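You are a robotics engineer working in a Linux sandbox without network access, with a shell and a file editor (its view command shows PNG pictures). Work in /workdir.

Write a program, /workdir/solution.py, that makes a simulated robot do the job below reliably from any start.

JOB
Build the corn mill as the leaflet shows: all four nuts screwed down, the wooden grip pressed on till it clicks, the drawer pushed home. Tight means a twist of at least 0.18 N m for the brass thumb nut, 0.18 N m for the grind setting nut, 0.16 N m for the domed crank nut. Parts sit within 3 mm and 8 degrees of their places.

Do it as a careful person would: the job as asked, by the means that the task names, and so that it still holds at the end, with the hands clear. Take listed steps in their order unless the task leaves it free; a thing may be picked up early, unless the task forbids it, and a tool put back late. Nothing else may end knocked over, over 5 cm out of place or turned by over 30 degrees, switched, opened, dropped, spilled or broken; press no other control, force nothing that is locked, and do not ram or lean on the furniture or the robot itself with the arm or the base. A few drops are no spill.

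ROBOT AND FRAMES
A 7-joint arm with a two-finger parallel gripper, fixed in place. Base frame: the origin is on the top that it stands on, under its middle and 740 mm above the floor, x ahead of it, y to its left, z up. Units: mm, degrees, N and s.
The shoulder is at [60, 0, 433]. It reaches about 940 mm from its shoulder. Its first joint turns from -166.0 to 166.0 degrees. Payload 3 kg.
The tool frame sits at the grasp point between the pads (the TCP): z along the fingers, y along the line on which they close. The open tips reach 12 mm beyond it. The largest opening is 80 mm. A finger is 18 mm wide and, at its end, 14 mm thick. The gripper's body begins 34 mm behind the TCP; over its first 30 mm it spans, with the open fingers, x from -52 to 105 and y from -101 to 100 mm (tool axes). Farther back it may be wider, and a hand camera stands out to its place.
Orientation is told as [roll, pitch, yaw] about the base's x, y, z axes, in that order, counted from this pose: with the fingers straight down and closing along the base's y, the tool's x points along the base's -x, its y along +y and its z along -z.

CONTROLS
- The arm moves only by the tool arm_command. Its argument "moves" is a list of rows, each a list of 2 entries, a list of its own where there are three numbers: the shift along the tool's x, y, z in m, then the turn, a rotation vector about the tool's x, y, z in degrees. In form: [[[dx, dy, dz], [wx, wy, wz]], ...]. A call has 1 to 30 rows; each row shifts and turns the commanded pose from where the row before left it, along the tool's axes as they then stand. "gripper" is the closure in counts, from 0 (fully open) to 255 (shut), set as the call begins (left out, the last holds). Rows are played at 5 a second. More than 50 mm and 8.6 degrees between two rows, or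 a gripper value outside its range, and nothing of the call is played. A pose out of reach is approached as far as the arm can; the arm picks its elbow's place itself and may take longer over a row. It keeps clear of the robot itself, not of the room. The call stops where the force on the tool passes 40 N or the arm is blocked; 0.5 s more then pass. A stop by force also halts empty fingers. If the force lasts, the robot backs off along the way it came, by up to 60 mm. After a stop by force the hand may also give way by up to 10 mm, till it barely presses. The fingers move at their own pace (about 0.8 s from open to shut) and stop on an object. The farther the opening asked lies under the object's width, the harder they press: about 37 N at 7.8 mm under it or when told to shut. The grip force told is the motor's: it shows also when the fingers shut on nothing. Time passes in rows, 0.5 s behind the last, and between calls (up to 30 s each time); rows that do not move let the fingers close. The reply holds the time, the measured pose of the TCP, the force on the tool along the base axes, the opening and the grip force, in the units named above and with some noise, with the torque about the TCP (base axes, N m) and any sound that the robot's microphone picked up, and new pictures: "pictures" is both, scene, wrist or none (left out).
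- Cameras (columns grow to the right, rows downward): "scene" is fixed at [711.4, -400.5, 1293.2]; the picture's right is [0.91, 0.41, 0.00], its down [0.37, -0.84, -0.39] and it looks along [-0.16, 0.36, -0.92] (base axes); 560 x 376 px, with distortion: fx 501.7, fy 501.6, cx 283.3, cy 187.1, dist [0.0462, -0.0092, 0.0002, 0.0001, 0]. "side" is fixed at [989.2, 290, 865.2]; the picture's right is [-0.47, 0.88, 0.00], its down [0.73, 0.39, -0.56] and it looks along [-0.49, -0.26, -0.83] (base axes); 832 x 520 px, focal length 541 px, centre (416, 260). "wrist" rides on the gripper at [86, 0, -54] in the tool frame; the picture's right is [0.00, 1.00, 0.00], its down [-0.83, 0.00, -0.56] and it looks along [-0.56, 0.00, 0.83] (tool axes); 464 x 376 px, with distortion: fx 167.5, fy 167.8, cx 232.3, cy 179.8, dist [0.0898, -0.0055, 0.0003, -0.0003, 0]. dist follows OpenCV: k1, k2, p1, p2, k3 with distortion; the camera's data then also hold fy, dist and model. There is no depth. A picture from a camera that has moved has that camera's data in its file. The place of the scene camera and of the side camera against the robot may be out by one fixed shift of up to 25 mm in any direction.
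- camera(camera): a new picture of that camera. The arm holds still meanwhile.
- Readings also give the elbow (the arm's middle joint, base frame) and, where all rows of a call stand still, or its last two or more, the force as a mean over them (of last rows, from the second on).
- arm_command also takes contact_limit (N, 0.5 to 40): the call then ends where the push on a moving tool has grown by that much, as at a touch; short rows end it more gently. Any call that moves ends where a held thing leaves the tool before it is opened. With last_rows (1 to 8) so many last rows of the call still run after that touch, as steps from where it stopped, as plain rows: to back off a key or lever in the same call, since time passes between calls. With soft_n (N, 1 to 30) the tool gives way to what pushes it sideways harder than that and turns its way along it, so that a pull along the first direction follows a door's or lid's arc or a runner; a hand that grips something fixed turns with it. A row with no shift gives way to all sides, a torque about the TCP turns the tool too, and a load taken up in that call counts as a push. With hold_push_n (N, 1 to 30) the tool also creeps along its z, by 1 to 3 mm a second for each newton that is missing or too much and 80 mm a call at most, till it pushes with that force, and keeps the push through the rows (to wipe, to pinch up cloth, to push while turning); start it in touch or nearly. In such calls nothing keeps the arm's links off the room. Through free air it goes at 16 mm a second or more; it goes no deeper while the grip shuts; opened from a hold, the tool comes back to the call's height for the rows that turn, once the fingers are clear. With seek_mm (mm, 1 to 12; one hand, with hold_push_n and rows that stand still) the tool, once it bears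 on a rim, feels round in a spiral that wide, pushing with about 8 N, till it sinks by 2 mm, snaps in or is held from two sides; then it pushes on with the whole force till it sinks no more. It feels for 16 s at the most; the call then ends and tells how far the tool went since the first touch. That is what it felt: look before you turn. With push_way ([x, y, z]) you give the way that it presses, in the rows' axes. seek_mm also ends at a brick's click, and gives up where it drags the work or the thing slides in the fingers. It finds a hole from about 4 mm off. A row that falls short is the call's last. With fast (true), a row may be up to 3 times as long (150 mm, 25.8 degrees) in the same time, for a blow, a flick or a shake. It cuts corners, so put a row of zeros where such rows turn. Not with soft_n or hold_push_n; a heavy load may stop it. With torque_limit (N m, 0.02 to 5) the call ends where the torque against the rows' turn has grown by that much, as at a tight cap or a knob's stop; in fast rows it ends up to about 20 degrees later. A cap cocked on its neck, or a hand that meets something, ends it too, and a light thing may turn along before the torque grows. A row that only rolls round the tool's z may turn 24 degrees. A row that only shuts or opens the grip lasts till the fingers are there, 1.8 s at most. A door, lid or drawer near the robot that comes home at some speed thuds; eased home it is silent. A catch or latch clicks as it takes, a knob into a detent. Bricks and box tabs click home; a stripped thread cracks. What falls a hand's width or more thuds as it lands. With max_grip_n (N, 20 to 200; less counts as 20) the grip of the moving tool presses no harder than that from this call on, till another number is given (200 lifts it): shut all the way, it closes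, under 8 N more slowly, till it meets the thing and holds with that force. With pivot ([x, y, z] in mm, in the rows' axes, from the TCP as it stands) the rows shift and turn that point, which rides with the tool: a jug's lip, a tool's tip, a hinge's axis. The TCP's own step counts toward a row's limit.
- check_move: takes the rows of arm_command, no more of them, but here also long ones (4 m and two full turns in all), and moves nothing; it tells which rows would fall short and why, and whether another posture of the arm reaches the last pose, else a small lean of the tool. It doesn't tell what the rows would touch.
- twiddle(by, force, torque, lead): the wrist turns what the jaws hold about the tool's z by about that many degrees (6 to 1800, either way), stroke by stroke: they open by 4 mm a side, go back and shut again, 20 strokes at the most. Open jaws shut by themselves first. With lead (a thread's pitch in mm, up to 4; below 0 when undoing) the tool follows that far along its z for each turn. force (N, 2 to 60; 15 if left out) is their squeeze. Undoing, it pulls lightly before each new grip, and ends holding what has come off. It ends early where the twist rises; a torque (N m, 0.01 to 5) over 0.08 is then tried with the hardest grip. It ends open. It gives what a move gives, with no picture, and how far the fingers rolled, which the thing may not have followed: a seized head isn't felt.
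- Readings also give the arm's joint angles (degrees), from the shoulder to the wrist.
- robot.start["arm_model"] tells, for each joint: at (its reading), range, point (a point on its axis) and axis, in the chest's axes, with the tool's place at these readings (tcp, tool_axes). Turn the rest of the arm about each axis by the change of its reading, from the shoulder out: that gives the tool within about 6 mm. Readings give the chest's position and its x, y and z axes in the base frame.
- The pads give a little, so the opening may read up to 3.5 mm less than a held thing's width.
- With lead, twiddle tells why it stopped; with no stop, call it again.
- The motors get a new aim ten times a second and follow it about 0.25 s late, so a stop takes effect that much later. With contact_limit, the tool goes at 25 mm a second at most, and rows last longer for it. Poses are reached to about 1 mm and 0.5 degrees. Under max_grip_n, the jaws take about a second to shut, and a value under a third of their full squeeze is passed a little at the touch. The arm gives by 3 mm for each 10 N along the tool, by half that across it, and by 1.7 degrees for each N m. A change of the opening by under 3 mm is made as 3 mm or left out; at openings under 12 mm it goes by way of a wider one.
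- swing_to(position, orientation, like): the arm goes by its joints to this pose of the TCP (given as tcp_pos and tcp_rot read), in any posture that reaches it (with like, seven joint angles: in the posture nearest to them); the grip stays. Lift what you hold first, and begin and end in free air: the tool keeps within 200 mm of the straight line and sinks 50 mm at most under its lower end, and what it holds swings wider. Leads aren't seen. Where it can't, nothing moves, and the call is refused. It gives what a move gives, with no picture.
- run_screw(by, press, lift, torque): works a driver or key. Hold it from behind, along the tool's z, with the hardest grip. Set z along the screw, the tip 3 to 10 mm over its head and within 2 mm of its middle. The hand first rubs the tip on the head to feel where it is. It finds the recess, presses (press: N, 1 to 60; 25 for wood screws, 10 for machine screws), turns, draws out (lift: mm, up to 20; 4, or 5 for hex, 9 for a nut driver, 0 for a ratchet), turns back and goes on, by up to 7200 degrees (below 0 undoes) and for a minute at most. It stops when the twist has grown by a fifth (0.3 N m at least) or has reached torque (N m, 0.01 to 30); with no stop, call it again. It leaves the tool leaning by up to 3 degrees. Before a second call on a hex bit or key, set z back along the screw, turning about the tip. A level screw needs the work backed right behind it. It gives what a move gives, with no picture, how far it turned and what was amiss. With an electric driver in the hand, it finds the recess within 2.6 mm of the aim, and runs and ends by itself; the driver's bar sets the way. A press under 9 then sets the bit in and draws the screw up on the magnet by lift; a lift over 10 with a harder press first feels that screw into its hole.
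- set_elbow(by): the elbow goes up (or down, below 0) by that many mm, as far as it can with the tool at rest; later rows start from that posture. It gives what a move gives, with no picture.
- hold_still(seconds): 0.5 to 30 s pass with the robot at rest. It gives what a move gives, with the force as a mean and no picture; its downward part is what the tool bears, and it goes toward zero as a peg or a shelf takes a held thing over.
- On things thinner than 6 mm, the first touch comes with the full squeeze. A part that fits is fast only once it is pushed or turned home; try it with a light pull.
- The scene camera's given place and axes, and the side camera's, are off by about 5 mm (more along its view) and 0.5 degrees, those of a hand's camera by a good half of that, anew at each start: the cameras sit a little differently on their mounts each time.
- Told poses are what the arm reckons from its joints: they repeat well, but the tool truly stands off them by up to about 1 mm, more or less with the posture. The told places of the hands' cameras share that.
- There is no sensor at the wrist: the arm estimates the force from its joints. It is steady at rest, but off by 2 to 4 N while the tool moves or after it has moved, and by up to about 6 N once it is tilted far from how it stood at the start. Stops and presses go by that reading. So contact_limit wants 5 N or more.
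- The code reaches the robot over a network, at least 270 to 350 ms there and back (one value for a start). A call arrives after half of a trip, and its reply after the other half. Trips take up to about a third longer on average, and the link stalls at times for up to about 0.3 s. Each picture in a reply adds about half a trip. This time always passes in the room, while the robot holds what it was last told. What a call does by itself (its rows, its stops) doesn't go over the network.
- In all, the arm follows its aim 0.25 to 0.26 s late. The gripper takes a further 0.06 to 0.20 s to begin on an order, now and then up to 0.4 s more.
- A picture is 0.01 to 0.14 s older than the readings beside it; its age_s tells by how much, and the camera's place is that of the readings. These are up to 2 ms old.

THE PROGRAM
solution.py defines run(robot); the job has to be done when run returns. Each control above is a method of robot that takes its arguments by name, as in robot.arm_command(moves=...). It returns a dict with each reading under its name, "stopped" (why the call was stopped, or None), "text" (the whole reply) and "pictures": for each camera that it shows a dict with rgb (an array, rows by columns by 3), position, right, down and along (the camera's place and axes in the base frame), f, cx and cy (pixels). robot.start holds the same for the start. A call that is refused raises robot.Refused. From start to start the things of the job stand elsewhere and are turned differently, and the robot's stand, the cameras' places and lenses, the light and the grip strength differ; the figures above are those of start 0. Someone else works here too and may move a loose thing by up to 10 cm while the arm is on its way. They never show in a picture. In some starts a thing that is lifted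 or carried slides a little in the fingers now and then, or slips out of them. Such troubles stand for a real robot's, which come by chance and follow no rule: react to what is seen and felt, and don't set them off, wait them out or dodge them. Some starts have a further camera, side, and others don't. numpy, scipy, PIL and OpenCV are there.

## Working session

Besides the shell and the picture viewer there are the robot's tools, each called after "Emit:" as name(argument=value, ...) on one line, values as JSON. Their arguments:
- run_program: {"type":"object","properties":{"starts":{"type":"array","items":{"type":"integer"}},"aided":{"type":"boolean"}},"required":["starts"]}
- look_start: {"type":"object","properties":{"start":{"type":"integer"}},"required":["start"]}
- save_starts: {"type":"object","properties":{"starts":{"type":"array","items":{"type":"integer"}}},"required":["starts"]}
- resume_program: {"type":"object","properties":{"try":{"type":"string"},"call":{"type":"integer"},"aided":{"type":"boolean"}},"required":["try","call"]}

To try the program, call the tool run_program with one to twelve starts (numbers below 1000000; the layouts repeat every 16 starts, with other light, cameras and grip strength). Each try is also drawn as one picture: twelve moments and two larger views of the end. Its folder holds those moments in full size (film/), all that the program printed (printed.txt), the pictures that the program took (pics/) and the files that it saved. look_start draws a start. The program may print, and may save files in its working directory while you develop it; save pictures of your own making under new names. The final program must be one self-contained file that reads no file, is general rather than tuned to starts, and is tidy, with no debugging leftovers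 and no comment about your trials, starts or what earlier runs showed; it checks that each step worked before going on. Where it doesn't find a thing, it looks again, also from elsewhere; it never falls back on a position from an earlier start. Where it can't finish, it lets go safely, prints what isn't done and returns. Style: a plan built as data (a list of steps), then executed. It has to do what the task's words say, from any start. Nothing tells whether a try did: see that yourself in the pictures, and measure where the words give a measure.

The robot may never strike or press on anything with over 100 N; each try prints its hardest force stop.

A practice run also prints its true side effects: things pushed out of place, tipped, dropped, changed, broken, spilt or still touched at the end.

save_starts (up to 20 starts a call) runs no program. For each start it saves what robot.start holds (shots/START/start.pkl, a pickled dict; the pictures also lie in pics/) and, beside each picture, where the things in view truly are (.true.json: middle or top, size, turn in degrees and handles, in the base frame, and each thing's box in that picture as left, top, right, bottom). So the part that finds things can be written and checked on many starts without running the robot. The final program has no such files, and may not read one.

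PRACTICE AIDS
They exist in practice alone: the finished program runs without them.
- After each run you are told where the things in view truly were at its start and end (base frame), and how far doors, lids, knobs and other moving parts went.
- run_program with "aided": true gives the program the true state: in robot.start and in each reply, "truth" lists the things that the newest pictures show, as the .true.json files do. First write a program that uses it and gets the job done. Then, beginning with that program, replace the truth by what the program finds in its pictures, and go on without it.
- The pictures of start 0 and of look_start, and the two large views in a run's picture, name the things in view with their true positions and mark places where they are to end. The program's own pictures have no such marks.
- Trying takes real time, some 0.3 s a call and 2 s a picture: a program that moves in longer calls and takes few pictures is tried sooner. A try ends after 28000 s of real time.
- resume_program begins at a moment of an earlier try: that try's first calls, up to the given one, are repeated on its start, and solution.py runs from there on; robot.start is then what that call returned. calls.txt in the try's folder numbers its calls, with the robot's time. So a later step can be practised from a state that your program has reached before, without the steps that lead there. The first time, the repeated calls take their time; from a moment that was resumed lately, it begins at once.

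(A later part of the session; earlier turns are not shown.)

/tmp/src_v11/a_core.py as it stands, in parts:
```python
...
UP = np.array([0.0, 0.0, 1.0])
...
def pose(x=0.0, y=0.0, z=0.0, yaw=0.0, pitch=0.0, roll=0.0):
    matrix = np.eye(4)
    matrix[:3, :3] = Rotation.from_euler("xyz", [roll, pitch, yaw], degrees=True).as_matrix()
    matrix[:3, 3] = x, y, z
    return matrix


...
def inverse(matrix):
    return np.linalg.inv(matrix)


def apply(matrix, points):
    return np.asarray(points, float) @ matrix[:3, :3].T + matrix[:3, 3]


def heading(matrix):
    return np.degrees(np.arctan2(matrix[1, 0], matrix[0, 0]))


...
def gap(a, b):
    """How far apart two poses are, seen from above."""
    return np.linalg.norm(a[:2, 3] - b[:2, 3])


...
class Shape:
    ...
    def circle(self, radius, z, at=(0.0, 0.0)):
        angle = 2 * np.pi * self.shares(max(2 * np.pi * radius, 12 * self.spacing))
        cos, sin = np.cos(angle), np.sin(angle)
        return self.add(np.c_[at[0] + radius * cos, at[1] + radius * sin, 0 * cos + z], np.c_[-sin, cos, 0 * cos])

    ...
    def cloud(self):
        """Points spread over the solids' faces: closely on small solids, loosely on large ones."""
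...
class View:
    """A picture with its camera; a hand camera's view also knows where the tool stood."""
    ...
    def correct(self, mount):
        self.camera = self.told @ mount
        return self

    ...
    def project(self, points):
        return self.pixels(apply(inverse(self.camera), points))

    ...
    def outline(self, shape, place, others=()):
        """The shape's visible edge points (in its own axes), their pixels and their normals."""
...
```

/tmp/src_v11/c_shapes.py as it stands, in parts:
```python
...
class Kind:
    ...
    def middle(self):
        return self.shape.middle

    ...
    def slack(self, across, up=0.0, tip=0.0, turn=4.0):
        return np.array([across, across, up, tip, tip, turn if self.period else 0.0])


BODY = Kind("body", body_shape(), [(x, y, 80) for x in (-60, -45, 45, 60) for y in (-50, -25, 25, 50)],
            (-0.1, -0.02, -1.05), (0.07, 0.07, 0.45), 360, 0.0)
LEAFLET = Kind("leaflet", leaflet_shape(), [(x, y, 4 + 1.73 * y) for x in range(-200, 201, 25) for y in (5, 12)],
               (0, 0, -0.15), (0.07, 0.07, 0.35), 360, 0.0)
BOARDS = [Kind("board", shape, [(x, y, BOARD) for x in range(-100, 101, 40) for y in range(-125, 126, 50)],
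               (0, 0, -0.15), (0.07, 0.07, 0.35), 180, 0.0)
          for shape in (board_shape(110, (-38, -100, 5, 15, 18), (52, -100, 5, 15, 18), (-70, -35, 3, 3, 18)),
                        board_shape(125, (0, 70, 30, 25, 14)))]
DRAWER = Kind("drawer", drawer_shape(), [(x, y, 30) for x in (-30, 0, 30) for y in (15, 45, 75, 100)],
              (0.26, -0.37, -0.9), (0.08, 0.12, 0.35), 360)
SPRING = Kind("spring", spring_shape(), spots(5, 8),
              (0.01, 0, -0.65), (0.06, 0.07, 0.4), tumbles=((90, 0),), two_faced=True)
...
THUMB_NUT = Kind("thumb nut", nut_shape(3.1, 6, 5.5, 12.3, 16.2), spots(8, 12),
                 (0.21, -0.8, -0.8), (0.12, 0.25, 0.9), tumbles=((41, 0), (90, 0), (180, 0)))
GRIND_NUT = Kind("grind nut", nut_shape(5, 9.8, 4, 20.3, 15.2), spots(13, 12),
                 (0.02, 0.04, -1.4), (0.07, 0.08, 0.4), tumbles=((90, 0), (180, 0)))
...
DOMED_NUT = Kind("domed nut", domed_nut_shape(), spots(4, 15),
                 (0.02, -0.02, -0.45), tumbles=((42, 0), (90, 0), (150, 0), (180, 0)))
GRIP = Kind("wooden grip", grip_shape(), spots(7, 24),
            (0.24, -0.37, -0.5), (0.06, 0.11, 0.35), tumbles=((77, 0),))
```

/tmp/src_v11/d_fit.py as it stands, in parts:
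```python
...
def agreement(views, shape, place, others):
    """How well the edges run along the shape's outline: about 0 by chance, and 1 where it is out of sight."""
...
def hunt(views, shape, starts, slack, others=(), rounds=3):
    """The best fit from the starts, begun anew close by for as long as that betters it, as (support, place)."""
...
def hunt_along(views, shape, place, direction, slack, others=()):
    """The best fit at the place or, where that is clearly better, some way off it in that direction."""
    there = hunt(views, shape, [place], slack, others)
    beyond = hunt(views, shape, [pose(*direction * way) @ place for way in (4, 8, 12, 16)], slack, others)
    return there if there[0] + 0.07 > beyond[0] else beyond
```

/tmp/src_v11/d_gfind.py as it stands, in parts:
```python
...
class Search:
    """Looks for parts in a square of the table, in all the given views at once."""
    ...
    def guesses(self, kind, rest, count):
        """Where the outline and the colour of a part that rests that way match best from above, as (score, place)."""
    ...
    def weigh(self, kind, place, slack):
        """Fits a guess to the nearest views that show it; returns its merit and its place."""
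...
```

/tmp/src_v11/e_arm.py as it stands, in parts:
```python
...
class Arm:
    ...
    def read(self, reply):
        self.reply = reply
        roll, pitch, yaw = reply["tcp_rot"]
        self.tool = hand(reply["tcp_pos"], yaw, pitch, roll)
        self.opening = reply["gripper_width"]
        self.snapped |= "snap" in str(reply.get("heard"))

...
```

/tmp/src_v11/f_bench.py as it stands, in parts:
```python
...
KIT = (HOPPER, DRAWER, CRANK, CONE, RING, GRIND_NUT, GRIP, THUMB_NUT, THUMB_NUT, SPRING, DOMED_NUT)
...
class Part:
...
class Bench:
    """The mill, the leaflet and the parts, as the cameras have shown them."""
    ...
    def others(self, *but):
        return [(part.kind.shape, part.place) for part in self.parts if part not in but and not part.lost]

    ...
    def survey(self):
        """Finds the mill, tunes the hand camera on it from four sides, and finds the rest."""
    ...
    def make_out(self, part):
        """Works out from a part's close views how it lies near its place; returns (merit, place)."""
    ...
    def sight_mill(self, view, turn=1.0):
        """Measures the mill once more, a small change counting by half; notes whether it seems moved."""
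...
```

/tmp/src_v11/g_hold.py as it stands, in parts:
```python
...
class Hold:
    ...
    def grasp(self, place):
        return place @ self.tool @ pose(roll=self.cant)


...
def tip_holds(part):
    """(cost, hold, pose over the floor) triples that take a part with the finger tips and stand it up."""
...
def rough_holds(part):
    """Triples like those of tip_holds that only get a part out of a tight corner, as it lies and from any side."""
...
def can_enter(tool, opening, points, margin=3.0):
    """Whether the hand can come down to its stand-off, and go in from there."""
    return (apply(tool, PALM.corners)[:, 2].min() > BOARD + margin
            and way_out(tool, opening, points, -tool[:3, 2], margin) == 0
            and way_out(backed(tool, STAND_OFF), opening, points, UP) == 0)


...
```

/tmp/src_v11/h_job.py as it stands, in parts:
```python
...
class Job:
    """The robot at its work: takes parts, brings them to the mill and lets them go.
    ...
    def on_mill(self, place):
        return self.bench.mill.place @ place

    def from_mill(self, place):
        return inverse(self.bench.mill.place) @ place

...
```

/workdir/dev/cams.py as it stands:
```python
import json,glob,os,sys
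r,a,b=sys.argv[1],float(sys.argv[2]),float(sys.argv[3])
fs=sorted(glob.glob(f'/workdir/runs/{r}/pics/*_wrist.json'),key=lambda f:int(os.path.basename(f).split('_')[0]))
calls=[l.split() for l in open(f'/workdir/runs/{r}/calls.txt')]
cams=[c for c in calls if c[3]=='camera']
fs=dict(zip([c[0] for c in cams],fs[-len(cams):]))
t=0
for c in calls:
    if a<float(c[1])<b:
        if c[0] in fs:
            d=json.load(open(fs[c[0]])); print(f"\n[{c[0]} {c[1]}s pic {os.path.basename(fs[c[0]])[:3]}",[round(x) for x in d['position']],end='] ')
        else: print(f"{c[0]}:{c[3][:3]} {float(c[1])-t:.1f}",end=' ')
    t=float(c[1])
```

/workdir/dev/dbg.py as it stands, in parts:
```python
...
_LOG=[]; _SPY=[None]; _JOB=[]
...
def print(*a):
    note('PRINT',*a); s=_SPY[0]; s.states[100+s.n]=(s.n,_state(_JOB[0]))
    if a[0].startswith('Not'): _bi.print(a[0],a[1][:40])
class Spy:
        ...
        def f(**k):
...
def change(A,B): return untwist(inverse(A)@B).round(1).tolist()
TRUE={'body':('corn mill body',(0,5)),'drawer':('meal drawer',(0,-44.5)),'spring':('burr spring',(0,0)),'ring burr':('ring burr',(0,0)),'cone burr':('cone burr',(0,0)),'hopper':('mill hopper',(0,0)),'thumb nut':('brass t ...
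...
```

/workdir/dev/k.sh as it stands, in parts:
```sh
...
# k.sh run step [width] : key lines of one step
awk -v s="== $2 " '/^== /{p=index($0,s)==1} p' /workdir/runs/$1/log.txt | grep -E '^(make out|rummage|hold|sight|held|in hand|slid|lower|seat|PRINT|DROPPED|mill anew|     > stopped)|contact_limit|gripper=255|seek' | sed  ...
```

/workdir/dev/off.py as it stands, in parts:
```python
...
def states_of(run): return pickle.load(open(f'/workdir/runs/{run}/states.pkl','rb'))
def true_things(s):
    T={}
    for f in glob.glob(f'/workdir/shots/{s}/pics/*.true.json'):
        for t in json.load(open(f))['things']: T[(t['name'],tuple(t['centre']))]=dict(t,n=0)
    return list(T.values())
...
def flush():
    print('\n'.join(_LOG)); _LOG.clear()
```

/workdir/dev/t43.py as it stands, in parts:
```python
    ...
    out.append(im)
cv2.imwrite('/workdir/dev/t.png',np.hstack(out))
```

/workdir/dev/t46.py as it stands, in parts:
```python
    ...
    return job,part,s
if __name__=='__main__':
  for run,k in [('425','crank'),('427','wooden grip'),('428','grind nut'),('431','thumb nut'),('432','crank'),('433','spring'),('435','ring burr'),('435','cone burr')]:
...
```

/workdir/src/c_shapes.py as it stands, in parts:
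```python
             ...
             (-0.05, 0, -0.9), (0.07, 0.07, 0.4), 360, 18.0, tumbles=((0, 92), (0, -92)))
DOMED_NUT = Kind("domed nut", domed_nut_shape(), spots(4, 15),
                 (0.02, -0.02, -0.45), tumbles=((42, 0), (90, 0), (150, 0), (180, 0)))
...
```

```bash
cd /workdir && cat > dev/rp.py <<'EOF'
import os; os.environ['OMP_NUM_THREADS']=os.environ['OPENBLAS_NUM_THREADS']='1'
exec(open('/workdir/dev/off.py').read()); cv2.setNumThreads(1)
def calls_of(run): return [l.split() for l in open(f'/workdir/runs/{run}/calls.txt')]
def pics_of(run):
    fs=sorted(glob.glob(f'/workdir/runs/{run}/pics/*_wrist.json'),key=lambda f:int(os.path.basename(f).split('_')[0]))
    cams=[int(c[0]) for c in calls_of(run) if c[3]=='camera']
    return dict(zip(cams,fs[1:]))
CAMT=None
def load(f,opening=80,mount=np.eye(4)):
    d=json.load(open(f)); d['rgb']=cv2.imread(f[:-5]+'.png')[:,:,::-1].copy(); v=View(d,None,opening)
    C=np.eye(4); C[:3,:3]=Rotation.from_matrix(np.array([[0,1,0],[-.829,0,-.559],[-.559,0,.829]]).T).as_matrix(); C[:3,3]=[86,0,-54]
    v.tool=v.told@inverse(C); return v.correct(mount)
def truth_of(run):
    T={}
    for t in true_things(int(run.split('start')[1])%16):
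        for k,(n,off) in TRUE.items():
            if t['name']==n: T.setdefault(k,[]).append(pose(*t['centre'][:2],t['foot_top_z'][0],t['yaw'])@pose(*off))
    return T
class FB(Bench):
    def __init__(s,run,first=4):
        super().__init__(None); s.run=run; s.P=pics_of(run); s.q=[n for n in s.P if n>=first]
    def look_from(s,tool): return load(s.P[s.q.pop(0)],80,s.mount)
    def view(s,n,opening=80): return load(s.P[n],opening,s.mount)
    def find_mill(s): return truth_of(s.run)['body'][0]
    def take_stock(s,views): s.V=views; return super().take_stock(views)
EOF
cat > dev/t47.py <<'EOF'
exec(open('/workdir/dev/rp.py').read())
import sys
def one(run):
    try:
        b=FB(run); _LOG.clear(); b.survey(); T=truth_of(run)
    except Exception as e: return run,repr(e),None
    bad=[(p.kind.name,p.lost) for p in b.parts if p.kind in KIT and p.kind.name in T and (p.lost or min(gap(p.place,t) for t in T[p.kind.name])>6)]
    small=[k for k in dict.fromkeys(KIT) if k.size<62]
    S=Search(b.V,b.mill.place[:2,3],500,2.0,[(p.kind.shape,p.place) for p in b.parts if p.kind in(BODY,LEAFLET)])
    M={(k.name,o.name):S.weigh(k,pose(*T[o.name][0][:2,3],8,heading(T[o.name][0])),k.slack(6))[0] for k in small for o in small if o.name in T}
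    return run,bad,dict(M=M,mount=b.mount,parts=[(p.kind.name,p.place,p.lost) for p in b.parts])
if __name__=='__main__':
    from multiprocessing import Pool
    R=[os.path.basename(r) for a in sys.argv[1:] for r in sorted(glob.glob(f'/workdir/runs/{a}*'))]
    with Pool(2) as p: O=p.map(one,R,1)
    pickle.dump(O,open('/workdir/dev/t47.pkl','wb'))
    for run,bad,D in O:
        if bad: print(run,bad)
    for a,c in [('spring','spring'),('spring','domed nut'),('domed nut','domed nut'),('domed nut','spring')]:
        print(a,'at',c,' '.join(f"{100*D['M'].get((a,c),0):.0f}" for _,_,D in O if D))
EOF
time python3 dev/t47.py 029 028 027
```

```text
029_start500 [('wooden grip', True)]
028_start427 [('wooden grip', True)]
027_start418 [('crank', True), ('thumb nut', True)]
spring at spring 36 55 48 59 50 48 62 42 46 54 54 49 48 55 42 62 43 41 54 62 50 49 55 43 47 51 54 61 55 43 39 53 44 49 52 60
spring at domed nut 26 34 32 30 45 32 45 31 32 34 34 33 35 41 26 29 33 31 35 27 32 34 34 28 28 34 35 30 35 31 25 35 34 33 36 28
domed nut at domed nut 35 48 47 31 45 45 45 34 40 39 43 35 48 43 37 43 45 41 47 31 46 33 39 42 32 42 39 31 51 31 29 39 35 37 49 42
domed nut at spring 24 31 36 37 38 31 30 28 20 26 19 30 26 27 20 40 21 23 30 37 31 23 36 23 27 29 27 35 31 28 20 28 28 29 30 40
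real	5m2.549s
user	9m47.060s
sys	0m5.139s
```

```bash
cd /workdir && cat > dev/t48.py <<'EOF'
exec(open('/workdir/dev/rp.py').read())
run='029_start507'
for d in (pose(),pose(2,-2,0,1),pose(-2,1,0,181)):
    b=FB(run); b.find_mill=lambda: truth_of(run)['body'][0]@d; _LOG.clear(); b.survey(); print([l for l in _LOG if 'spring' in l or 'domed' in l or 'calib' in l])
    S=Search(b.V,b.mill.place[:2,3],500,2.0,[(p.kind.shape,p.place) for p in b.parts if p.kind in(BODY,LEAFLET)])
    for k in (SPRING,DOMED_NUT):
        print(k.name,[(round(float(s),2),p[:2,3].round().tolist(),round(S.weigh(k,p,k.slack(6))[0],2)) for s,p in S.guesses(k,pose(z=8),12)])
EOF
python3 dev/t48.py 2>&1 | sed 's/np.float64//g; s/\.0\b//g'
```

```text
['calibration [595.3,-131.7,0] yaw 176.9 lean 0 [0.54,0.52] [-0.53,1.48,3.83,-0.49,0.09,0.05]', 'found spring 0.41 at [401.6,-35.2,8] yaw 0 lean 0', 'found domed nut 0.28 at [773.2,-53.3,8] yaw 0 lean 0']
spring [(0.69, [402, -35], (0.41)), (0.67, [412, -147], (0.15)), (0.61, [778, -53], (0.32)), (0.57, [784, 13], (0.14)), (0.53, [376, 33], (0.12)), (0.51, [768, 21], (0.15)), (0.5, [800, 9], (0.16)), (0.48, [778, -5], (0.19)), (0.47, [756, 5], (0.15)), (0.45, [364, -137], (0.08)), (0.44, [798, 31], (0.1))]
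domed nut [(0.71, [774, -53], (0.28)), (0.61, [404, -35], (0.36)), (0.57, [406, -147], (0.16)), (0.55, [376, 31], (0.1)), (0.5, [846, -143], (0.07)), (0.46, [782, 7], (0.07)), (0.46, [840, 135], (0.17)), (0.45, [784, -269], (0.21)), (0.44, [796, -115], (0.13)), (0.43, [1032, -177], (0.14)), (0.43, [332, -35], (0.18)), (0.42, [820, -267], (0.19))]
['calibration [595.3,-131.7,0] yaw 176.9 lean 0 [0.54,0.52] [-0.57,1.45,3.82,-0.5,0.1,0.01]', 'found spring 0.41 at [401.7,-35.3,8] yaw 0 lean 0', 'found domed nut 0.25 at [774.1,-53.9,8] yaw 0 lean 0']
spring [(0.68, [402, -35], (0.41)), (0.67, [412, -147], (0.16)), (0.61, [778, -53], (0.31)), (0.57, [782, 13], (0.15)), (0.53, [374, 33], (0.1)), (0.5, [766, 19], (0.15)), (0.5, [798, 9], (0.16)), (0.49, [388, 25], (0.15)), (0.48, [780, -3], (0.19)), (0.47, [756, 5], (0.15)), (0.45, [364, -137], (0.09))]
domed nut [(0.71, [774, -53], (0.25)), (0.61, [404, -35], (0.35)), (0.57, [406, -147], (0.16)), (0.55, [376, 31], (0.11)), (0.5, [846, -143], (0.07)), (0.46, [840, 135], (0.16)), (0.45, [782, 9], (0.07)), (0.44, [782, -267], (0.25)), (0.44, [796, -115], (0.13)), (0.43, [1032, -177], (0.13)), (0.43, [330, -35], (0.18)), (0.42, [860, 137], (0.14))]
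['calibration [595.3,-131.7,0] yaw 176.9 lean 0 [0.52,0.54] [-0.57,1.47,3.83,-0.5,0.1,0.02]', 'found spring 0.42 at [401.7,-35.3,8] yaw 0 lean 0', 'found domed nut 0.26 at [774.2,-54.1,8] yaw 0 lean 0']
spring [(0.68, [402, -35], (0.42)), (0.67, [412, -147], (0.16)), (0.61, [778, -53], (0.31)), (0.57, [782, 13], (0.15)), (0.53, [374, 33], (0.1)), (0.5, [766, 19], (0.15)), (0.5, [798, 9], (0.15)), (0.49, [388, 25], (0.13)), (0.48, [780, -3], (0.19)), (0.47, [756, 5], (0.15)), (0.45, [364, -137], (0.09))]
domed nut [(0.7, [774, -53], (0.26)), (0.61, [404, -35], (0.36)), (0.57, [406, -147], (0.17)), (0.55, [376, 31], (0.11)), (0.5, [846, -143], (0.06)), (0.46, [840, 135], (0.17)), (0.45, [782, 9], (0.07)), (0.44, [796, -115], (0.13)), (0.43, [1032, -177], (0.14)), (0.43, [786, -269], (0.22)), (0.43, [330, -35], (0.18)), (0.42, [860, 137], (0.14))]
```

```bash
cd /workdir && cat > /tmp/q.py <<'EOF'
import pickle,numpy as np,itertools
O=[o for o in pickle.load(open('/workdir/dev/t47.pkl','rb')) if o[2]]
K=list(dict.fromkeys(k[0] for k in O[0][2]['M']))
for a,b in itertools.combinations(K,2):
    m=np.array([D['M'][a,a]+D['M'][b,b]-D['M'][a,b]-D['M'][b,a] for _,_,D in O if (a,a) in D['M'] and (b,b) in D['M']])
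    if m.mean()/m.std()<6: print(a,'|',b,len(m),m.min().round(2),m.mean().round(2),m.std().round(2))
for a in K: print(a,np.sort([D['M'][a,a] for _,_,D in O if (a,a) in D['M']])[[0,1,2,15]].round(2))
EOF
python3 /tmp/q.py; python3 dev/cams.py 029_start504 150 330 | cut -c1-150 | head -24
```

```text
spring | domed nut 36 0.13 0.29 0.07
cone burr [0.49 0.52 0.56 0.66]
ring burr [0.36 0.39 0.41 0.47]
grind nut [0.38 0.45 0.46 0.56]
wooden grip [0.23 0.36 0.46 0.53]
thumb nut [0.5  0.53 0.53 0.6 ]
spring [0.36 0.39 0.41 0.49]
domed nut [0.29 0.31 0.31 0.39]
58:arm 7.1 59:arm 2.2 60:arm 2.4 61:arm 2.5 
[62 163.7s pic 081 [598, 125, 298]] 63:che 2.2 64:che 0.5 65:arm 6.7 
[66 173.4s pic 086 [321, -51, 145]] 67:arm 1.7 
[68 175.5s pic 089 [320, -50, 108]] 69:arm 3.2 70:arm 1.2 71:arm 1.6 72:arm 1.9 73:arm 4.5 
[74 188.3s pic 096 [507, -140, 273]] 75:arm 1.6 76:arm 6.9 77:arm 1.4 78:arm 1.6 79:arm 1.5 
[80 201.7s pic 103 [446, -178, 297]] 81:arm 6.1 
[82 208.2s pic 105 [550, -14, 227]] 83:arm 4.2 
[84 212.8s pic 108 [513, -149, 227]] 85:arm 4.3 
[86 217.6s pic 110 [654, -140, 227]] 87:arm 2.8 88:arm 3.8 89:arm 1.4 90:arm 1.7 
[91 227.7s pic 116 [714, -176, 298]] 92:arm 3.2 
[93 231.3s pic 118 [654, -139, 227]] 94:arm 4.2 
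[95 235.8s pic 120 [512, -151, 227]] 96:arm 4.3 
[97 240.4s pic 123 [551, -13, 226]] 98:arm 7.0 99:arm 1.7 
[100 249.5s pic 126 [576, -9, 278]] 101:arm 3.8 
[102 253.7s pic 129 [491, -97, 278]] 103:arm 3.6 
[104 257.7s pic 131 [571, -183, 278]] 105:arm 3.4 
[106 261.5s pic 133 [660, -117, 278]] 107:arm 2.1 
[108 264.0s pic 135 [512, -111, 283]] 109:arm 1.8 
[110 266.2s pic 137 [513, 14, 282]] 111:arm 6.3 
[112 272.9s pic 140 [640, 15, 283]] 113:arm 1.9 
[114 275.2s pic 142 [643, -72, 282]] 115:arm 10.5 
[116 286.1s pic 144 [556, 61, 241]] 117:arm 4.3 
[118 290.8s pic 147 [539, -82, 242]] 119:arm 4.3 
[120 295.4s pic 149 [677, -49, 242]] 121:arm 7.3 122:arm 3.9 
```

```bash
cd /workdir && cat > dev/t49.py <<'EOF'
exec(open('/workdir/dev/rp.py').read())
run='029_start504'
b=FB(run); b.survey(); part=[p for p in b.parts if p.kind is SPRING][0]; d=[p for p in b.parts if p.kind is DRAWER][0]; d.fitted=True; d.place=b.mill.place@pose(0,-65.3,12)
_LOG.clear()
b.sight_mill(b.view(62)); b.sight_mill(b.view(74,17),turn=0); V=[b.view(n) for n in (80,82,84,86)]; seat=pose(z=80); part.place=b.mill.place@seat; b.sight_mill(V[0]); part.place=b.mill.place@seat
slack=np.r_[.5,.5,2,1,1,0]
for vs in [V[:1],V]+[[v] for v in V[1:]]:
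    s,p=hunt_along(vs,SPRING.shape,part.place,UP,slack,b.others(part)); print(round(s,2),change(part.place,p),round(agreement(vs,SPRING.shape,p,b.others(part)),2), round(hunt(vs,SPRING.shape,[part.place],slack,b.others(part))[0],2))
flush()
ims=[]
for v in V:
    c=v.project(part.middle[:3,3]).round().astype(int); im=cv2.resize(v.rgb[c[1]-25:c[1]+25,c[0]-25:c[0]+25,::-1],None,fx=6,fy=6,interpolation=cv2.INTER_CUBIC); im2=im.copy()
    for px in v.outline(SPRING.shape,part.place,b.others(part))[1]: cv2.circle(im2,tuple(np.int32((px-c+25.5)*6)),1,(0,255,255),-1)
    ims.append(np.vstack([im[::-1,::-1],im2[::-1,::-1]]))
cv2.imwrite('/workdir/dev/t.png',np.hstack(ims))
EOF
python3 dev/t49.py; grep -n "def spring_shape" -A6 src/c_shapes.py
```

```text
0.66 [-0.4, -0.4, 5.5, -0.2, -0.3, -0.0] 0.49 0.66
0.64 [-0.2, -0.0, 3.8, -0.2, -0.1, -0.0] 0.63 0.64
0.7 [-0.6, 0.1, 0.7, -0.7, 0.8, 0.0] 0.7 0.7
0.75 [-0.0, 0.1, -0.6, -0.1, -0.0, 0.0] 0.67 0.75
0.66 [0.0, 0.1, -0.9, -0.1, 0.0, 0.0] 0.72 0.66
sight mill 0.7 0.67 [-0.0,0.8,0.0,0.0,0.0,-0.0] at [579.1,-96.4,0.0] yaw -178.5 lean 0.0
aside -0.1
sight mill 0.57 0.69 [0.2,-0.6,0.0,0.0,0.0,0.0] at [578.9,-95.4,0.0] yaw -178.5 lean 0.0
aside -0.33
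sight mill 0.61 0.64 [-0.3,-0.5,0.0,0.0,0.0,-0.1] at [579.3,-95.2,0.0] yaw -178.6 lean 0.0
aside -0.16
33:def spring_shape():
34-    shape = Shape(1.5).lathe([(8.6, 1.2), (8.6, 14.8)]).circle(8.6, 5.7).circle(8.6, 10.3)
35-    return shape.circle(5.6, 1.2).circle(5.6, 14.8)
36-
37-
38-def ring_shape():
39-    shape = Shape(2.0).loop(regular(6, 30, 30), 0.5).loop(regular(6, 29.2, 30), 23.7).circle(19.8, 23.7)
```

View /workdir/dev/t.png

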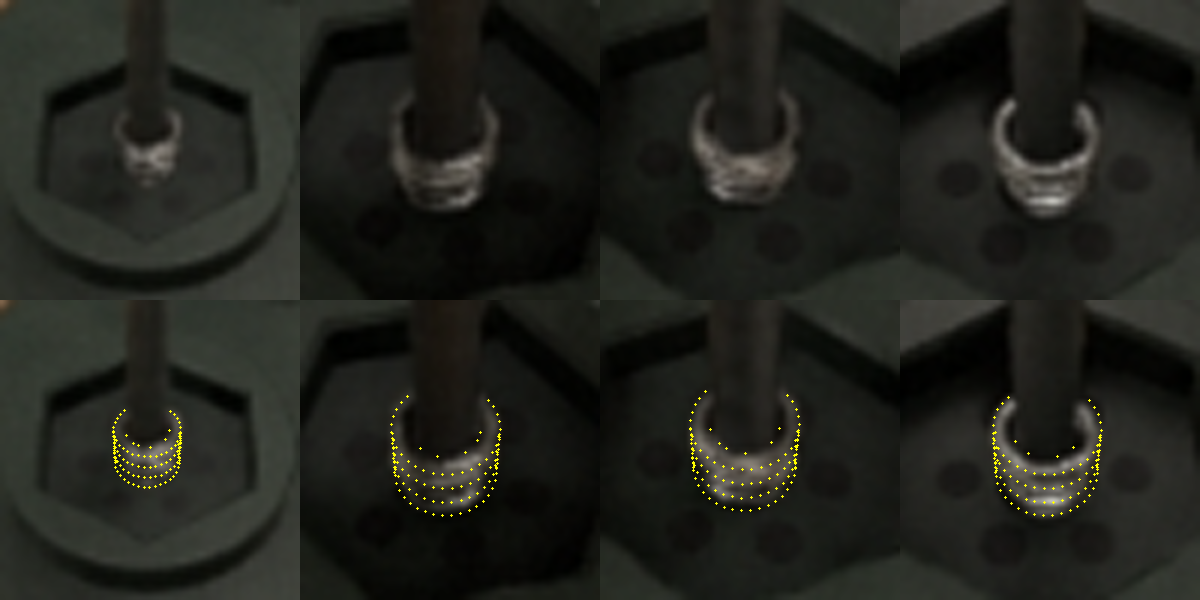

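```bash
cd /workdir && cat > dev/t50.py <<'EOF'
exec(open('/workdir/dev/rp.py').read())
run='029_start504'
b=FB(run); b.survey(); part=[p for p in b.parts if p.kind is SPRING][0]; d=[p for p in b.parts if p.kind is DRAWER][0]; d.fitted=True; d.place=b.mill.place@pose(0,-65.3,12)
part.place=b.mill.place@pose(z=80); part.lost=True; part.views=[b.view(n) for n in (93,95,97)]; _LOG.clear(); b.make_out(part); flush()
run='029_start500'; P=pics_of(run); ims=[]
for n,f in P.items():
    if n>330 and len(ims)<3:
        v=load(f)
        if np.linalg.norm(v.tool[:2,3]-(465,-158))<12:
            c=v.project(np.array([465,-158,11.])).round().astype(int); ims.append(cv2.resize(v.rgb[c[1]-50:c[1]+50,c[0]-50:c[0]+50,::-1],None,fx=3.5,fy=3.5,interpolation=cv2.INTER_CUBIC)[::-1,::-1]); print(n)
cv2.imwrite('/workdir/dev/t.png',np.hstack(ims))
EOF
python3 dev/t50.py; cat runs/029_start501/printed.txt; for s in 501 502; do awk '{printf "%s%.1f ", substr($4,1,2), $2-t; t=$2} END{print ""}' runs/029_start$s/calls.txt | sed 's/ar//g' | tr ' ' '\n' > /tmp/c$s; done; tr '\n' ' ' < /tmp/c501; grep -n "def cloud" -A14 src/a_core.py
```

```text
E [(82,4),(81,0),(77,2),(72,44),(66,91),(59,92)]
make out spring 0.82 col 0.0 [579.8,-94.7,81.1] yaw -178.5 lean 4.0 at [579.8,-94.7,81.1] yaw -178.5 lean 4.0
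356
358
360
3.8 ca0.3 3.6 ca0.3 3.6 ca0.2 3.6 ca0.3 3.4 ca0.3 3.6 ca0.3 1.8 ca0.3 6.0 ca0.3 1.8 ca0.2 ch14.8 ch0.3 5.2 ca0.3 1.7 ca0.3 3.2 1.2 1.8 1.8 4.9 ca0.3 2.2 1.4 ca0.3 2.3 6.8 1.2 1.6 3.0 8.0 1.3 3.2 6.8 1.0 2.0 2.4 2.4 ca0.3 ch1.6 ch0.4 5.4 ca0.3 1.6 ca0.3 3.1 1.4 1.6 1.8 4.2 ca0.3 1.7 4.5 3.3 1.0 1.2 1.6 1.4 ca0.3 ch1.0 ch0.3 6.6 ca0.3 1.7 ca0.3 3.2 1.9 1.6 1.8 4.8 ca0.3 1.7 6.9 6.8 1.0 1.2 1.6 2.0 3.2 ca0.3 ch1.6 ch0.3 4.2 ca0.3 1.6 ca0.4 3.0 1.4 1.8 1.8 3.9 ca0.3 1.6 6.8 4.6 1.3 1.6 1.4 ca0.2 ch1.3 ch0.3 4.2 ca0.3 1.8 ca0.3 3.3 1.3 1.6 1.8 5.0 ca0.3 2.3 6.8 2.4 ca0.3 2.2 2.2 ca0.3 2.5 1.6 1.6 ca0.3 ch1.9 ch0.4 4.2 ca0.3 1.6 ca0.3 3.1 1.4 1.6 1.8 4.0 ca0.3 1.7 5.8 5.7 1.1 1.2 1.6 1.8 2.6 ca0.3 3.2 6.7 2.4 1.2 2.0 2.4 2.1 2.2 2.5 2.6 3.0 2.4 3.1 2.4 2.2 2.4 2.7 2.4 2.2 2.4 2.2 2.4 2.4 2.0 3.0 2.4 2.6 2.4 2.3 2.4 2.6 2.4 3.2 2.3 2.6 2.4 2.6 2.4 2.8 2.4 2.6 2.4 2.2 2.2 3.1 2.2 1.2 tw13.1 1.6 3.5 1.7 1.4 2.0 1.7 ca0.3 ch1.4 ch0.4 3.8 ca0.3 1.6 ca0.3 3.1 1.2 1.6 1.8 6.1 ca0.3 1.6 4.3 3.3 1.0 1.2 1.6 1.9 2.6 ca0.3 6.6 6.6 2.4 1.2 1.6 2.0 2.2 2.4 1.8 2.0 1.8 2.0 1.8 2.0 1.8 2.0 1.8 2.0 2.0 2.0 2.0 2.1 1.8 2.0 2.0 2.0 2.0 2.0 1.8 2.0 1.8 2.0 1.9 2.0 1.8 2.0 2.2 2.0 1.9 2.0 2.1 2.2 2.0 2.0 2.2 2.0 2.2 2.0 2.0 2.0 1.9 2.0 2.0 2.0 2.2 2.0 1.8 2.0 1.8 2.0 2.2 2.0 2.2 2.0 1.8 2.0 2.0 2.0 1.8 2.4 1.9 2.0 2.1 2.0 2.1 2.0 1.2 tw5.4 2.0 1.5 1.6 1.2 tw13.0 1.4 3.6 1.7 1.5 2.0 1.6 ca0.3 ch1.0 ch0.4 6.2 ca0.3 1.6 ca0.3 3.1 1.7 1.6 1.8 4.7 ca0.3 1.7 6.0 1.2 1.6 1.5 ca0.2 4.7 5.1 2.4 1.9 2.1 2.0 1.9 2.0 2.0 1.8 1.2 tw5.7 2.0 3.1 3.0 3.5 3.0 3.4 3.0 3.0 3.0 4.0 3.0 3.8 3.0 3.8 3.0 2.2 2.0 1.8 1.8 3.0 3.0 3.4 3.0 3.7 3.0 3.0 2.8 1.2 tw13.8 1.6 3.9 1.2 1.4 1.6 1.6 ca0.3 6.6 ca0.3 4.2 ca0.2 4.2 ca0.3 ch9.7 ch0.3 6.1 ca0.3 2.0 ca0.3 3.3 1.6 1.8 1.8 5.5 ca0.3 2.0 4.8 1.2 1.6 1.4 2.8 se1.3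 sw3.9 3.0 ca0.3 ch2.2 ch0.3 4.8 ca0.3 1.6 ca0.4 3.1 1.2 1.6 1.8 4.9 ca0.3 1.7 3.2 1.2 1.6 1.4 ca0.3 4.7 3.8 2.5 1.2 3.0 3.4 2.8 3.0 3.2 3.0 3.2 3.2 3.2 3.4 3.0 3.0 3.5 3.0 4.3 3.0 3.6 3.0 3.0 3.0 1.6 1.6 2.1 1.8 2.8 3.0 4.1 3.0 1.2 tw12.9 1.6 3.4 1.2 1.4 1.5 ca0.3 2.8 3.7 ca0.3 3.5 2.0 1.2 1.4 1.4 ca0.3 ch1.7 ch0.3 5.8 ca0.3 1.6 ca0.3 3.1 1.2 1.6 1.8 5.3 ca0.3 1.7 4.0 1.2 1.6 2.2 ca0.3 4.3 6.8 3.0 1.3 1.5 ca0.3 2.2 1.4  125:    def cloud(self):
126-        """Points spread over the solids' faces: closely on small solids, loosely on large ones."""
127-        clouds = []
128-        for hull in self.hulls:
129-            spacing, points = np.clip(np.sqrt(hull.area) / 45, 2.5, 9), []
130-            for a, b, c in hull.points[hull.simplices]:
131-                count = int(np.linalg.norm([a - b, b - c, c - a], axis=1).max() / spacing) + 1
132-                u, v = np.array(np.triu_indices(count + 1))[..., None] / count
133-                points.extend(a + u * (b - a) + (1 - v) * (c - a))
134-            points = np.array(points)
135-            points = points[np.argsort(-np.abs((points - points.mean(axis=0)) / np.ptp(points, axis=0)).sum(axis=1))]
136-            clouds.append(points[np.unique(np.round(points / spacing), axis=0, return_index=True)[1]])
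137-        return np.vstack(clouds)
138-
139-    def encloses(self, place, points, depth):
```

View /workdir/dev/t.png

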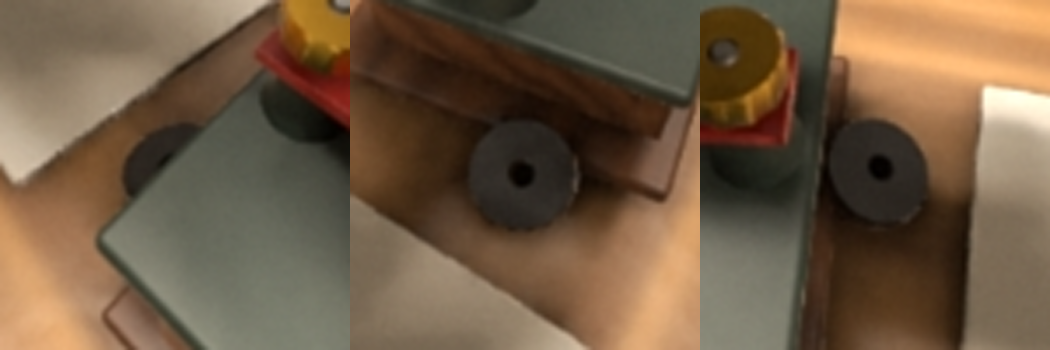

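```bash
cd /workdir && cat > dev/t51.py <<'EOF'
exec(open('/workdir/dev/rp.py').read())
# accessibility round the mill
def job_at(run,step):
    st=states_of(run)[step][1]; b=Bench(None); b.parts=[Part(KINDS[k],p,f) for k,p,f in st['parts']]; b.mill=b.parts[0]; b.boards=[Part(BOARDS[k],p) for k,p in st['boards']]; b.spots=st['spots']
    job=Job.__new__(Job); job.bench=b; return job
CASES=[(11,GRIND_NUT,(0,0)),(9,THUMB_NUT,(180,0)),(9,THUMB_NUT,(41,0)),(14,DOMED_NUT,(90,0)),(17,GRIP,(77,0)),(3,SPRING,(90,0))]
def one(a):
    run,(step,k,ang)=a; job=job_at(run,step); b=job.bench; part=[p for p in b.parts if p.kind is k and not p.fitted][0]; out=''; rng=np.random.default_rng(1); t0=time.time()
    for side,L in (('+x',(-60,-30,0,30,60)),('-x',(-60,-30,0,30,60)),('+y',(-90,-45,0,45,90)),('-y',(-70,-30,0,30))):
        out+=' '+side+' '
        for u in L:
            rest=pose(yaw=rng.uniform(0,360))@k.rest(0,*ang); c=apply(rest,k.shape.corners)
            xy={'+x':(101-c[:,0].min(),u),'-x':(-101-c[:,0].max(),u),'+y':(u,76-c[:,1].min()),'-y':(u,-86-c[:,1].max())}[side]
            part.place=job.on_mill(pose(*xy)@rest); pts=b.cloud(part.place,part)
            ok=lambda H: any(can_enter(h.grasp(part.place),h.opening,pts,h.margin) for _,h,_ in H)
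            out+='T' if ok(tip_holds(part)) else 'r' if ok(rough_holds(part,*[heading(b.mill.place)][:rough_holds.__code__.co_argcount-1])) else '.'
    lf=[job.from_mill(p.place) for p in b.parts if p.kind is LEAFLET][0]
    return f"{run[-3:]} L{lf[1,3]:.0f} {k.name:12}{ang[0]:4}{out} {time.time()-t0:.0f}s"
if __name__=='__main__':
    from multiprocessing import Pool
    with Pool(2) as p: print('\n'.join(p.map(one,[(r,c) for r in ('028_start424','028_start426') for c in CASES],1)))
EOF
time python3 dev/t51.py; sed -n 8,32p src/c_shapes.py; sed -n 42,64p src/c_shapes.py
```

```text
def body_shape():
    """Origin on the table under the spindle; the drawer's opening faces -y."""
    shape = Shape(3.0)
    shape.prism(rectangle(-98.3, 98.3, -65.9, 65.9), 74.5, 80)
    shape.prism(rectangle(-99.8, 99.8, -84.8, 75.1), 0, 11)
    shape.prism(rectangle(-80.7, 80.7, -65, 65), 12, 74.5)
    slot = [(-45.4, -65, 12), (-45.4, -65, 58), (45.4, -65, 58), (45.4, -65, 12)]
    for a, b in zip(slot, slot[1:]):
        shape.line(a, b)
    shape.spacing = 1.5
    shape.shell([(39.3, 80), (39.3, 91.5)], 9).circle(39.3, 80).loop(regular(6, 32.0, 30), 91.5)
    for x in (-STUD_X, STUD_X):
        shape.lathe([(12.9, 80), (10, 87), (10, 103.6)], (x, 0)).lathe([(2.5, 103.6), (2.5, STUD_TOP)], (x, 0), (-1,))
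    shape.lathe([(4.9, 82), (4.9, 167)], rims=(-1,)).prism(regular(4, 5.0, 45), 167, 176.5)
    return shape.lathe([(2.9, 176.5), (2.9, 191.5)], rims=(-1,))


def drawer_shape():
    """Origin under the middle of the front panel's inner face; the box runs along +y."""
    shape = Shape(2.5).prism(rectangle(-43.6, 43.6, 0, 116), 0, 43).loop(rectangle(-38.9, 38.9, 0, 110.5), 43)
    return shape.prism(rectangle(-49, 49, -8, 0), 0, 44.5)


    return shape.circle(19.8, 0.5).block(regular(6, 30, 30), 0.5, 23)


def hopper_shape():
    shape = Shape(2.0).shell([(22, 5.5), (45.8, 28.4), (45.8, 41.8)], 2.0).circle(43.4, 41.8)
    shape.block(regular(12, 22), 1, 5.5)
    for side in (-1, 1):
        shape.prism(rectangle(side * 31, side * 96, -11.9, 11.9), 0, 4.5).circle(3.6, 4.5, (side * STUD_X, 0))
    return shape


def crank_shape():
    """Origin under the square hole; the arm runs along +x."""
    shape = Shape(1.5).lathe([(12.7, 0), (12.7, 11.5)]).loop(regular(4, 5.1, 45), 11.5)
    shape.prism(rectangle(11, CRANK_LENGTH - 8, -6.9, 6.9), 1.2, 9.6)
    end = (CRANK_LENGTH, 0)
    return shape.lathe([(11, 1), (11, 9.6)], end).lathe([(4, 9.6), (4, 27)], end, (-1,))


def nut_shape(bore, collar, collar_height, head, height):
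    shape = Shape(1.5).lathe([(collar, 0), (collar, collar_height)], rims=(0,)).circle(bore, 0)
    return shape.lathe([(head, collar_height), (head, height)]).circle(bore, height)
multiprocessing.pool.RemoteTraceback: 
"""
Traceback (most recent call last):
  File "/workdir/dev/t51.py", line 8, in one
    run,(step,k,ang)=a; job=job_at(run,step); b=job.bench; part=[p for p in b.parts if p.kind is k and not p.fitted][0]; out=''; rng=np.random.default_rng(1); t0=time.time()
                                                                ~~~~~~~~~~~~~~~~~~~~~~~~~~~~~~~~~~~~~~~~~~~~~~~~~~~~^^^
IndexError: list index out of range
"""

The above exception was the direct cause of the following exception:

Traceback (most recent call last):
  File "/workdir/dev/t51.py", line 21, in <module>
    with Pool(2) as p: print('\n'.join(p.map(one,[(r,c) for r in ('028_start424','028_start426') for c in CASES],1)))
                                       ~~~~~^^^^^^^^^^^^^^^^^^^^^^^^^^^^^^^^^^^^^^^^^^^^^^^^^^^^^^^^^^^^^^^^^^^^^^^
IndexError: list index out of range

real	0m0.516s
user	0m0.460s
sys	0m0.068s
```

```bash
cd /workdir && sed -i 's/part=\[p for p in b.parts if p.kind is k and not p.fitted\]\[0\]; out/part=([p for p in b.parts if p.kind is k and not p.fitted]+[Part(k,np.eye(4))])[0]; out/' dev/t51.py && time python3 dev/t51.py
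```

```text
multiprocessing.pool.RemoteTraceback: 
"""
Traceback (most recent call last):
  File "/workdir/dev/t51.py", line 16, in one
    out+='T' if ok(tip_holds(part)) else 'r' if ok(rough_holds(part,*[heading(b.mill.place)][:rough_holds.__code__.co_argcount-1])) else '.'
                                                ~~^^^^^^^^^^^^^^^^^^^^^^^^^^^^^^^^^^^^^^^^^^^^^^^^^^^^^^^^^^^^^^^^^^^^^^^^^^^^^^^^^
  File "/workdir/dev/t51.py", line 15, in <lambda>
    ok=lambda H: any(can_enter(h.grasp(part.place),h.opening,pts,h.margin) for _,h,_ in H)
                 ~~~^^^^^^^^^^^^^^^^^^^^^^^^^^^^^^^^^^^^^^^^^^^^^^^^^^^^^^^^^^^^^^^^^^^^^^
  File "/workdir/dev/t51.py", line 15, in <genexpr>
    ok=lambda H: any(can_enter(h.grasp(part.place),h.opening,pts,h.margin) for _,h,_ in H)
                                                                                        ^
  File "<string>", line 1502, in rough_holds
KeyError: Kind(name='grind nut', shape=<__main__.Shape object at 0x7f8a52b44590>, probes=[(np.float64(12.802500789158705), np.float64(2.257426309670094), 12), (np.float64(7.4564936725636), np.float64(10.648976575756894), 12), (np.float64(-2.2574263096700937), np.float64(12.802500789158705), 12), (np.float64(-10.648976575756894), np.float64(7.456493672563597), 12), (np.float64(-12.802500789158705), np.float64(-2.257426309670096), 12), (np.float64(-7.456493672563603), np.float64(-10.64897657575689), 12), (np.float64(2.2574263096700897), np.float64(-12.802500789158707), 12), (np.float64(10.64897657575689), np.float64(-7.456493672563605), 12)], tint=(0.02, 0.04, -1.4), tint_spread=(0.07, 0.08, 0.4), period=0.0, laid_out=8.0, tumbles=((90, 0), (180, 0)), two_faced=False)
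"""

The above exception was the direct cause of the following exception:

Traceback (most recent call last):
  File "/workdir/dev/t51.py", line 21, in <module>
    with Pool(2) as p: print('\n'.join(p.map(one,[(r,c) for r in ('028_start424','028_start426') for c in CASES],1)))
                                       ~~~~~^^^^^^^^^^^^^^^^^^^^^^^^^^^^^^^^^^^^^^^^^^^^^^^^^^^^^^^^^^^^^^^^^^^^^^^
KeyError: Kind(name='grind nut', shape=<__main__.Shape object at 0x7f8a52b44410>, probes=[(np.float64(12.802500789158705), np.float64(2.257426309670094), 12), (np.float64(7.4564936725636), np.float64(10.648976575756894), 12), (np.float64(-2.2574263096700937), np.float64(12.802500789158705), 12), (np.float64(-10.648976575756894), np.float64(7.456493672563597), 12), (np.float64(-12.802500789158705), np.float64(-2.257426309670096), 12), (np.float64(-7.456493672563603), np.float64(-10.64897657575689), 12), (np.float64(2.2574263096700897), np.float64(-12.802500789158707), 12), (np.float64(10.64897657575689), np.float64(-7.456493672563605), 12)], tint=(0.02, 0.04, -1.4), tint_spread=(0.07, 0.08, 0.4), period=0.0, laid_out=8.0, tumbles=((90, 0), (180, 0)), two_faced=False)

real	0m1.019s
user	0m1.102s
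sys	0m0.104s
```

```bash
cd /workdir && sed -i 's/run,(step,k,ang)=a;/run,(step,k,ang)=a[0],CASES[a[1]];/; s/for c in CASES\],1/for c in range(len(CASES))],1/' dev/t51.py && time python3 dev/t51.py 2>&1 | tail -14 | cut -c1-200
```

```text
424 L159 grind nut      0 +x TT.rT -x Tr.rT +y Tr.rT -y TTTT 18s
424 L159 thumb nut    180 +x Tr.rT -x Tr.rT +y Tr..T -y TTTT 21s
424 L159 thumb nut     41 +x TT.rr -x rr.rT +y Tr.Tr -y rTrT 14s
424 L159 domed nut     90 +x Tr.Tr -x rr.TT +y T...r -y rrrT 18s
424 L159 wooden grip   77 +x TTrrr -x TrrTT +y T...r -y rrrT 12s
424 L158 spring        90 +x Tr..r -x rr.rT +y TrrTr -y rrrT 11s
426 L131 grind nut      0 +x TTrrr -x TrrT. +y ...TT -y TTTT 18s
426 L130 thumb nut    180 +x Tr.rT -x Tr.r. +y ...rT -y TTTT 25s
426 L130 thumb nut     41 +x TT.rr -x rr.r. +y ...Tr -y rTrT 19s
426 L132 domed nut     90 +x Tr.Tr -x rr.T. +y ...rr -y rrrT 20s
426 L132 wooden grip   77 +x TTrrr -x TrrTr +y r..Tr -y rrrT 12s
426 L130 spring        90 +x Tr... -x rr.r. +y .rrTT -y rrrT 15s
real	1m47.914s
user	3m20.027s
sys	0m0.151s
```

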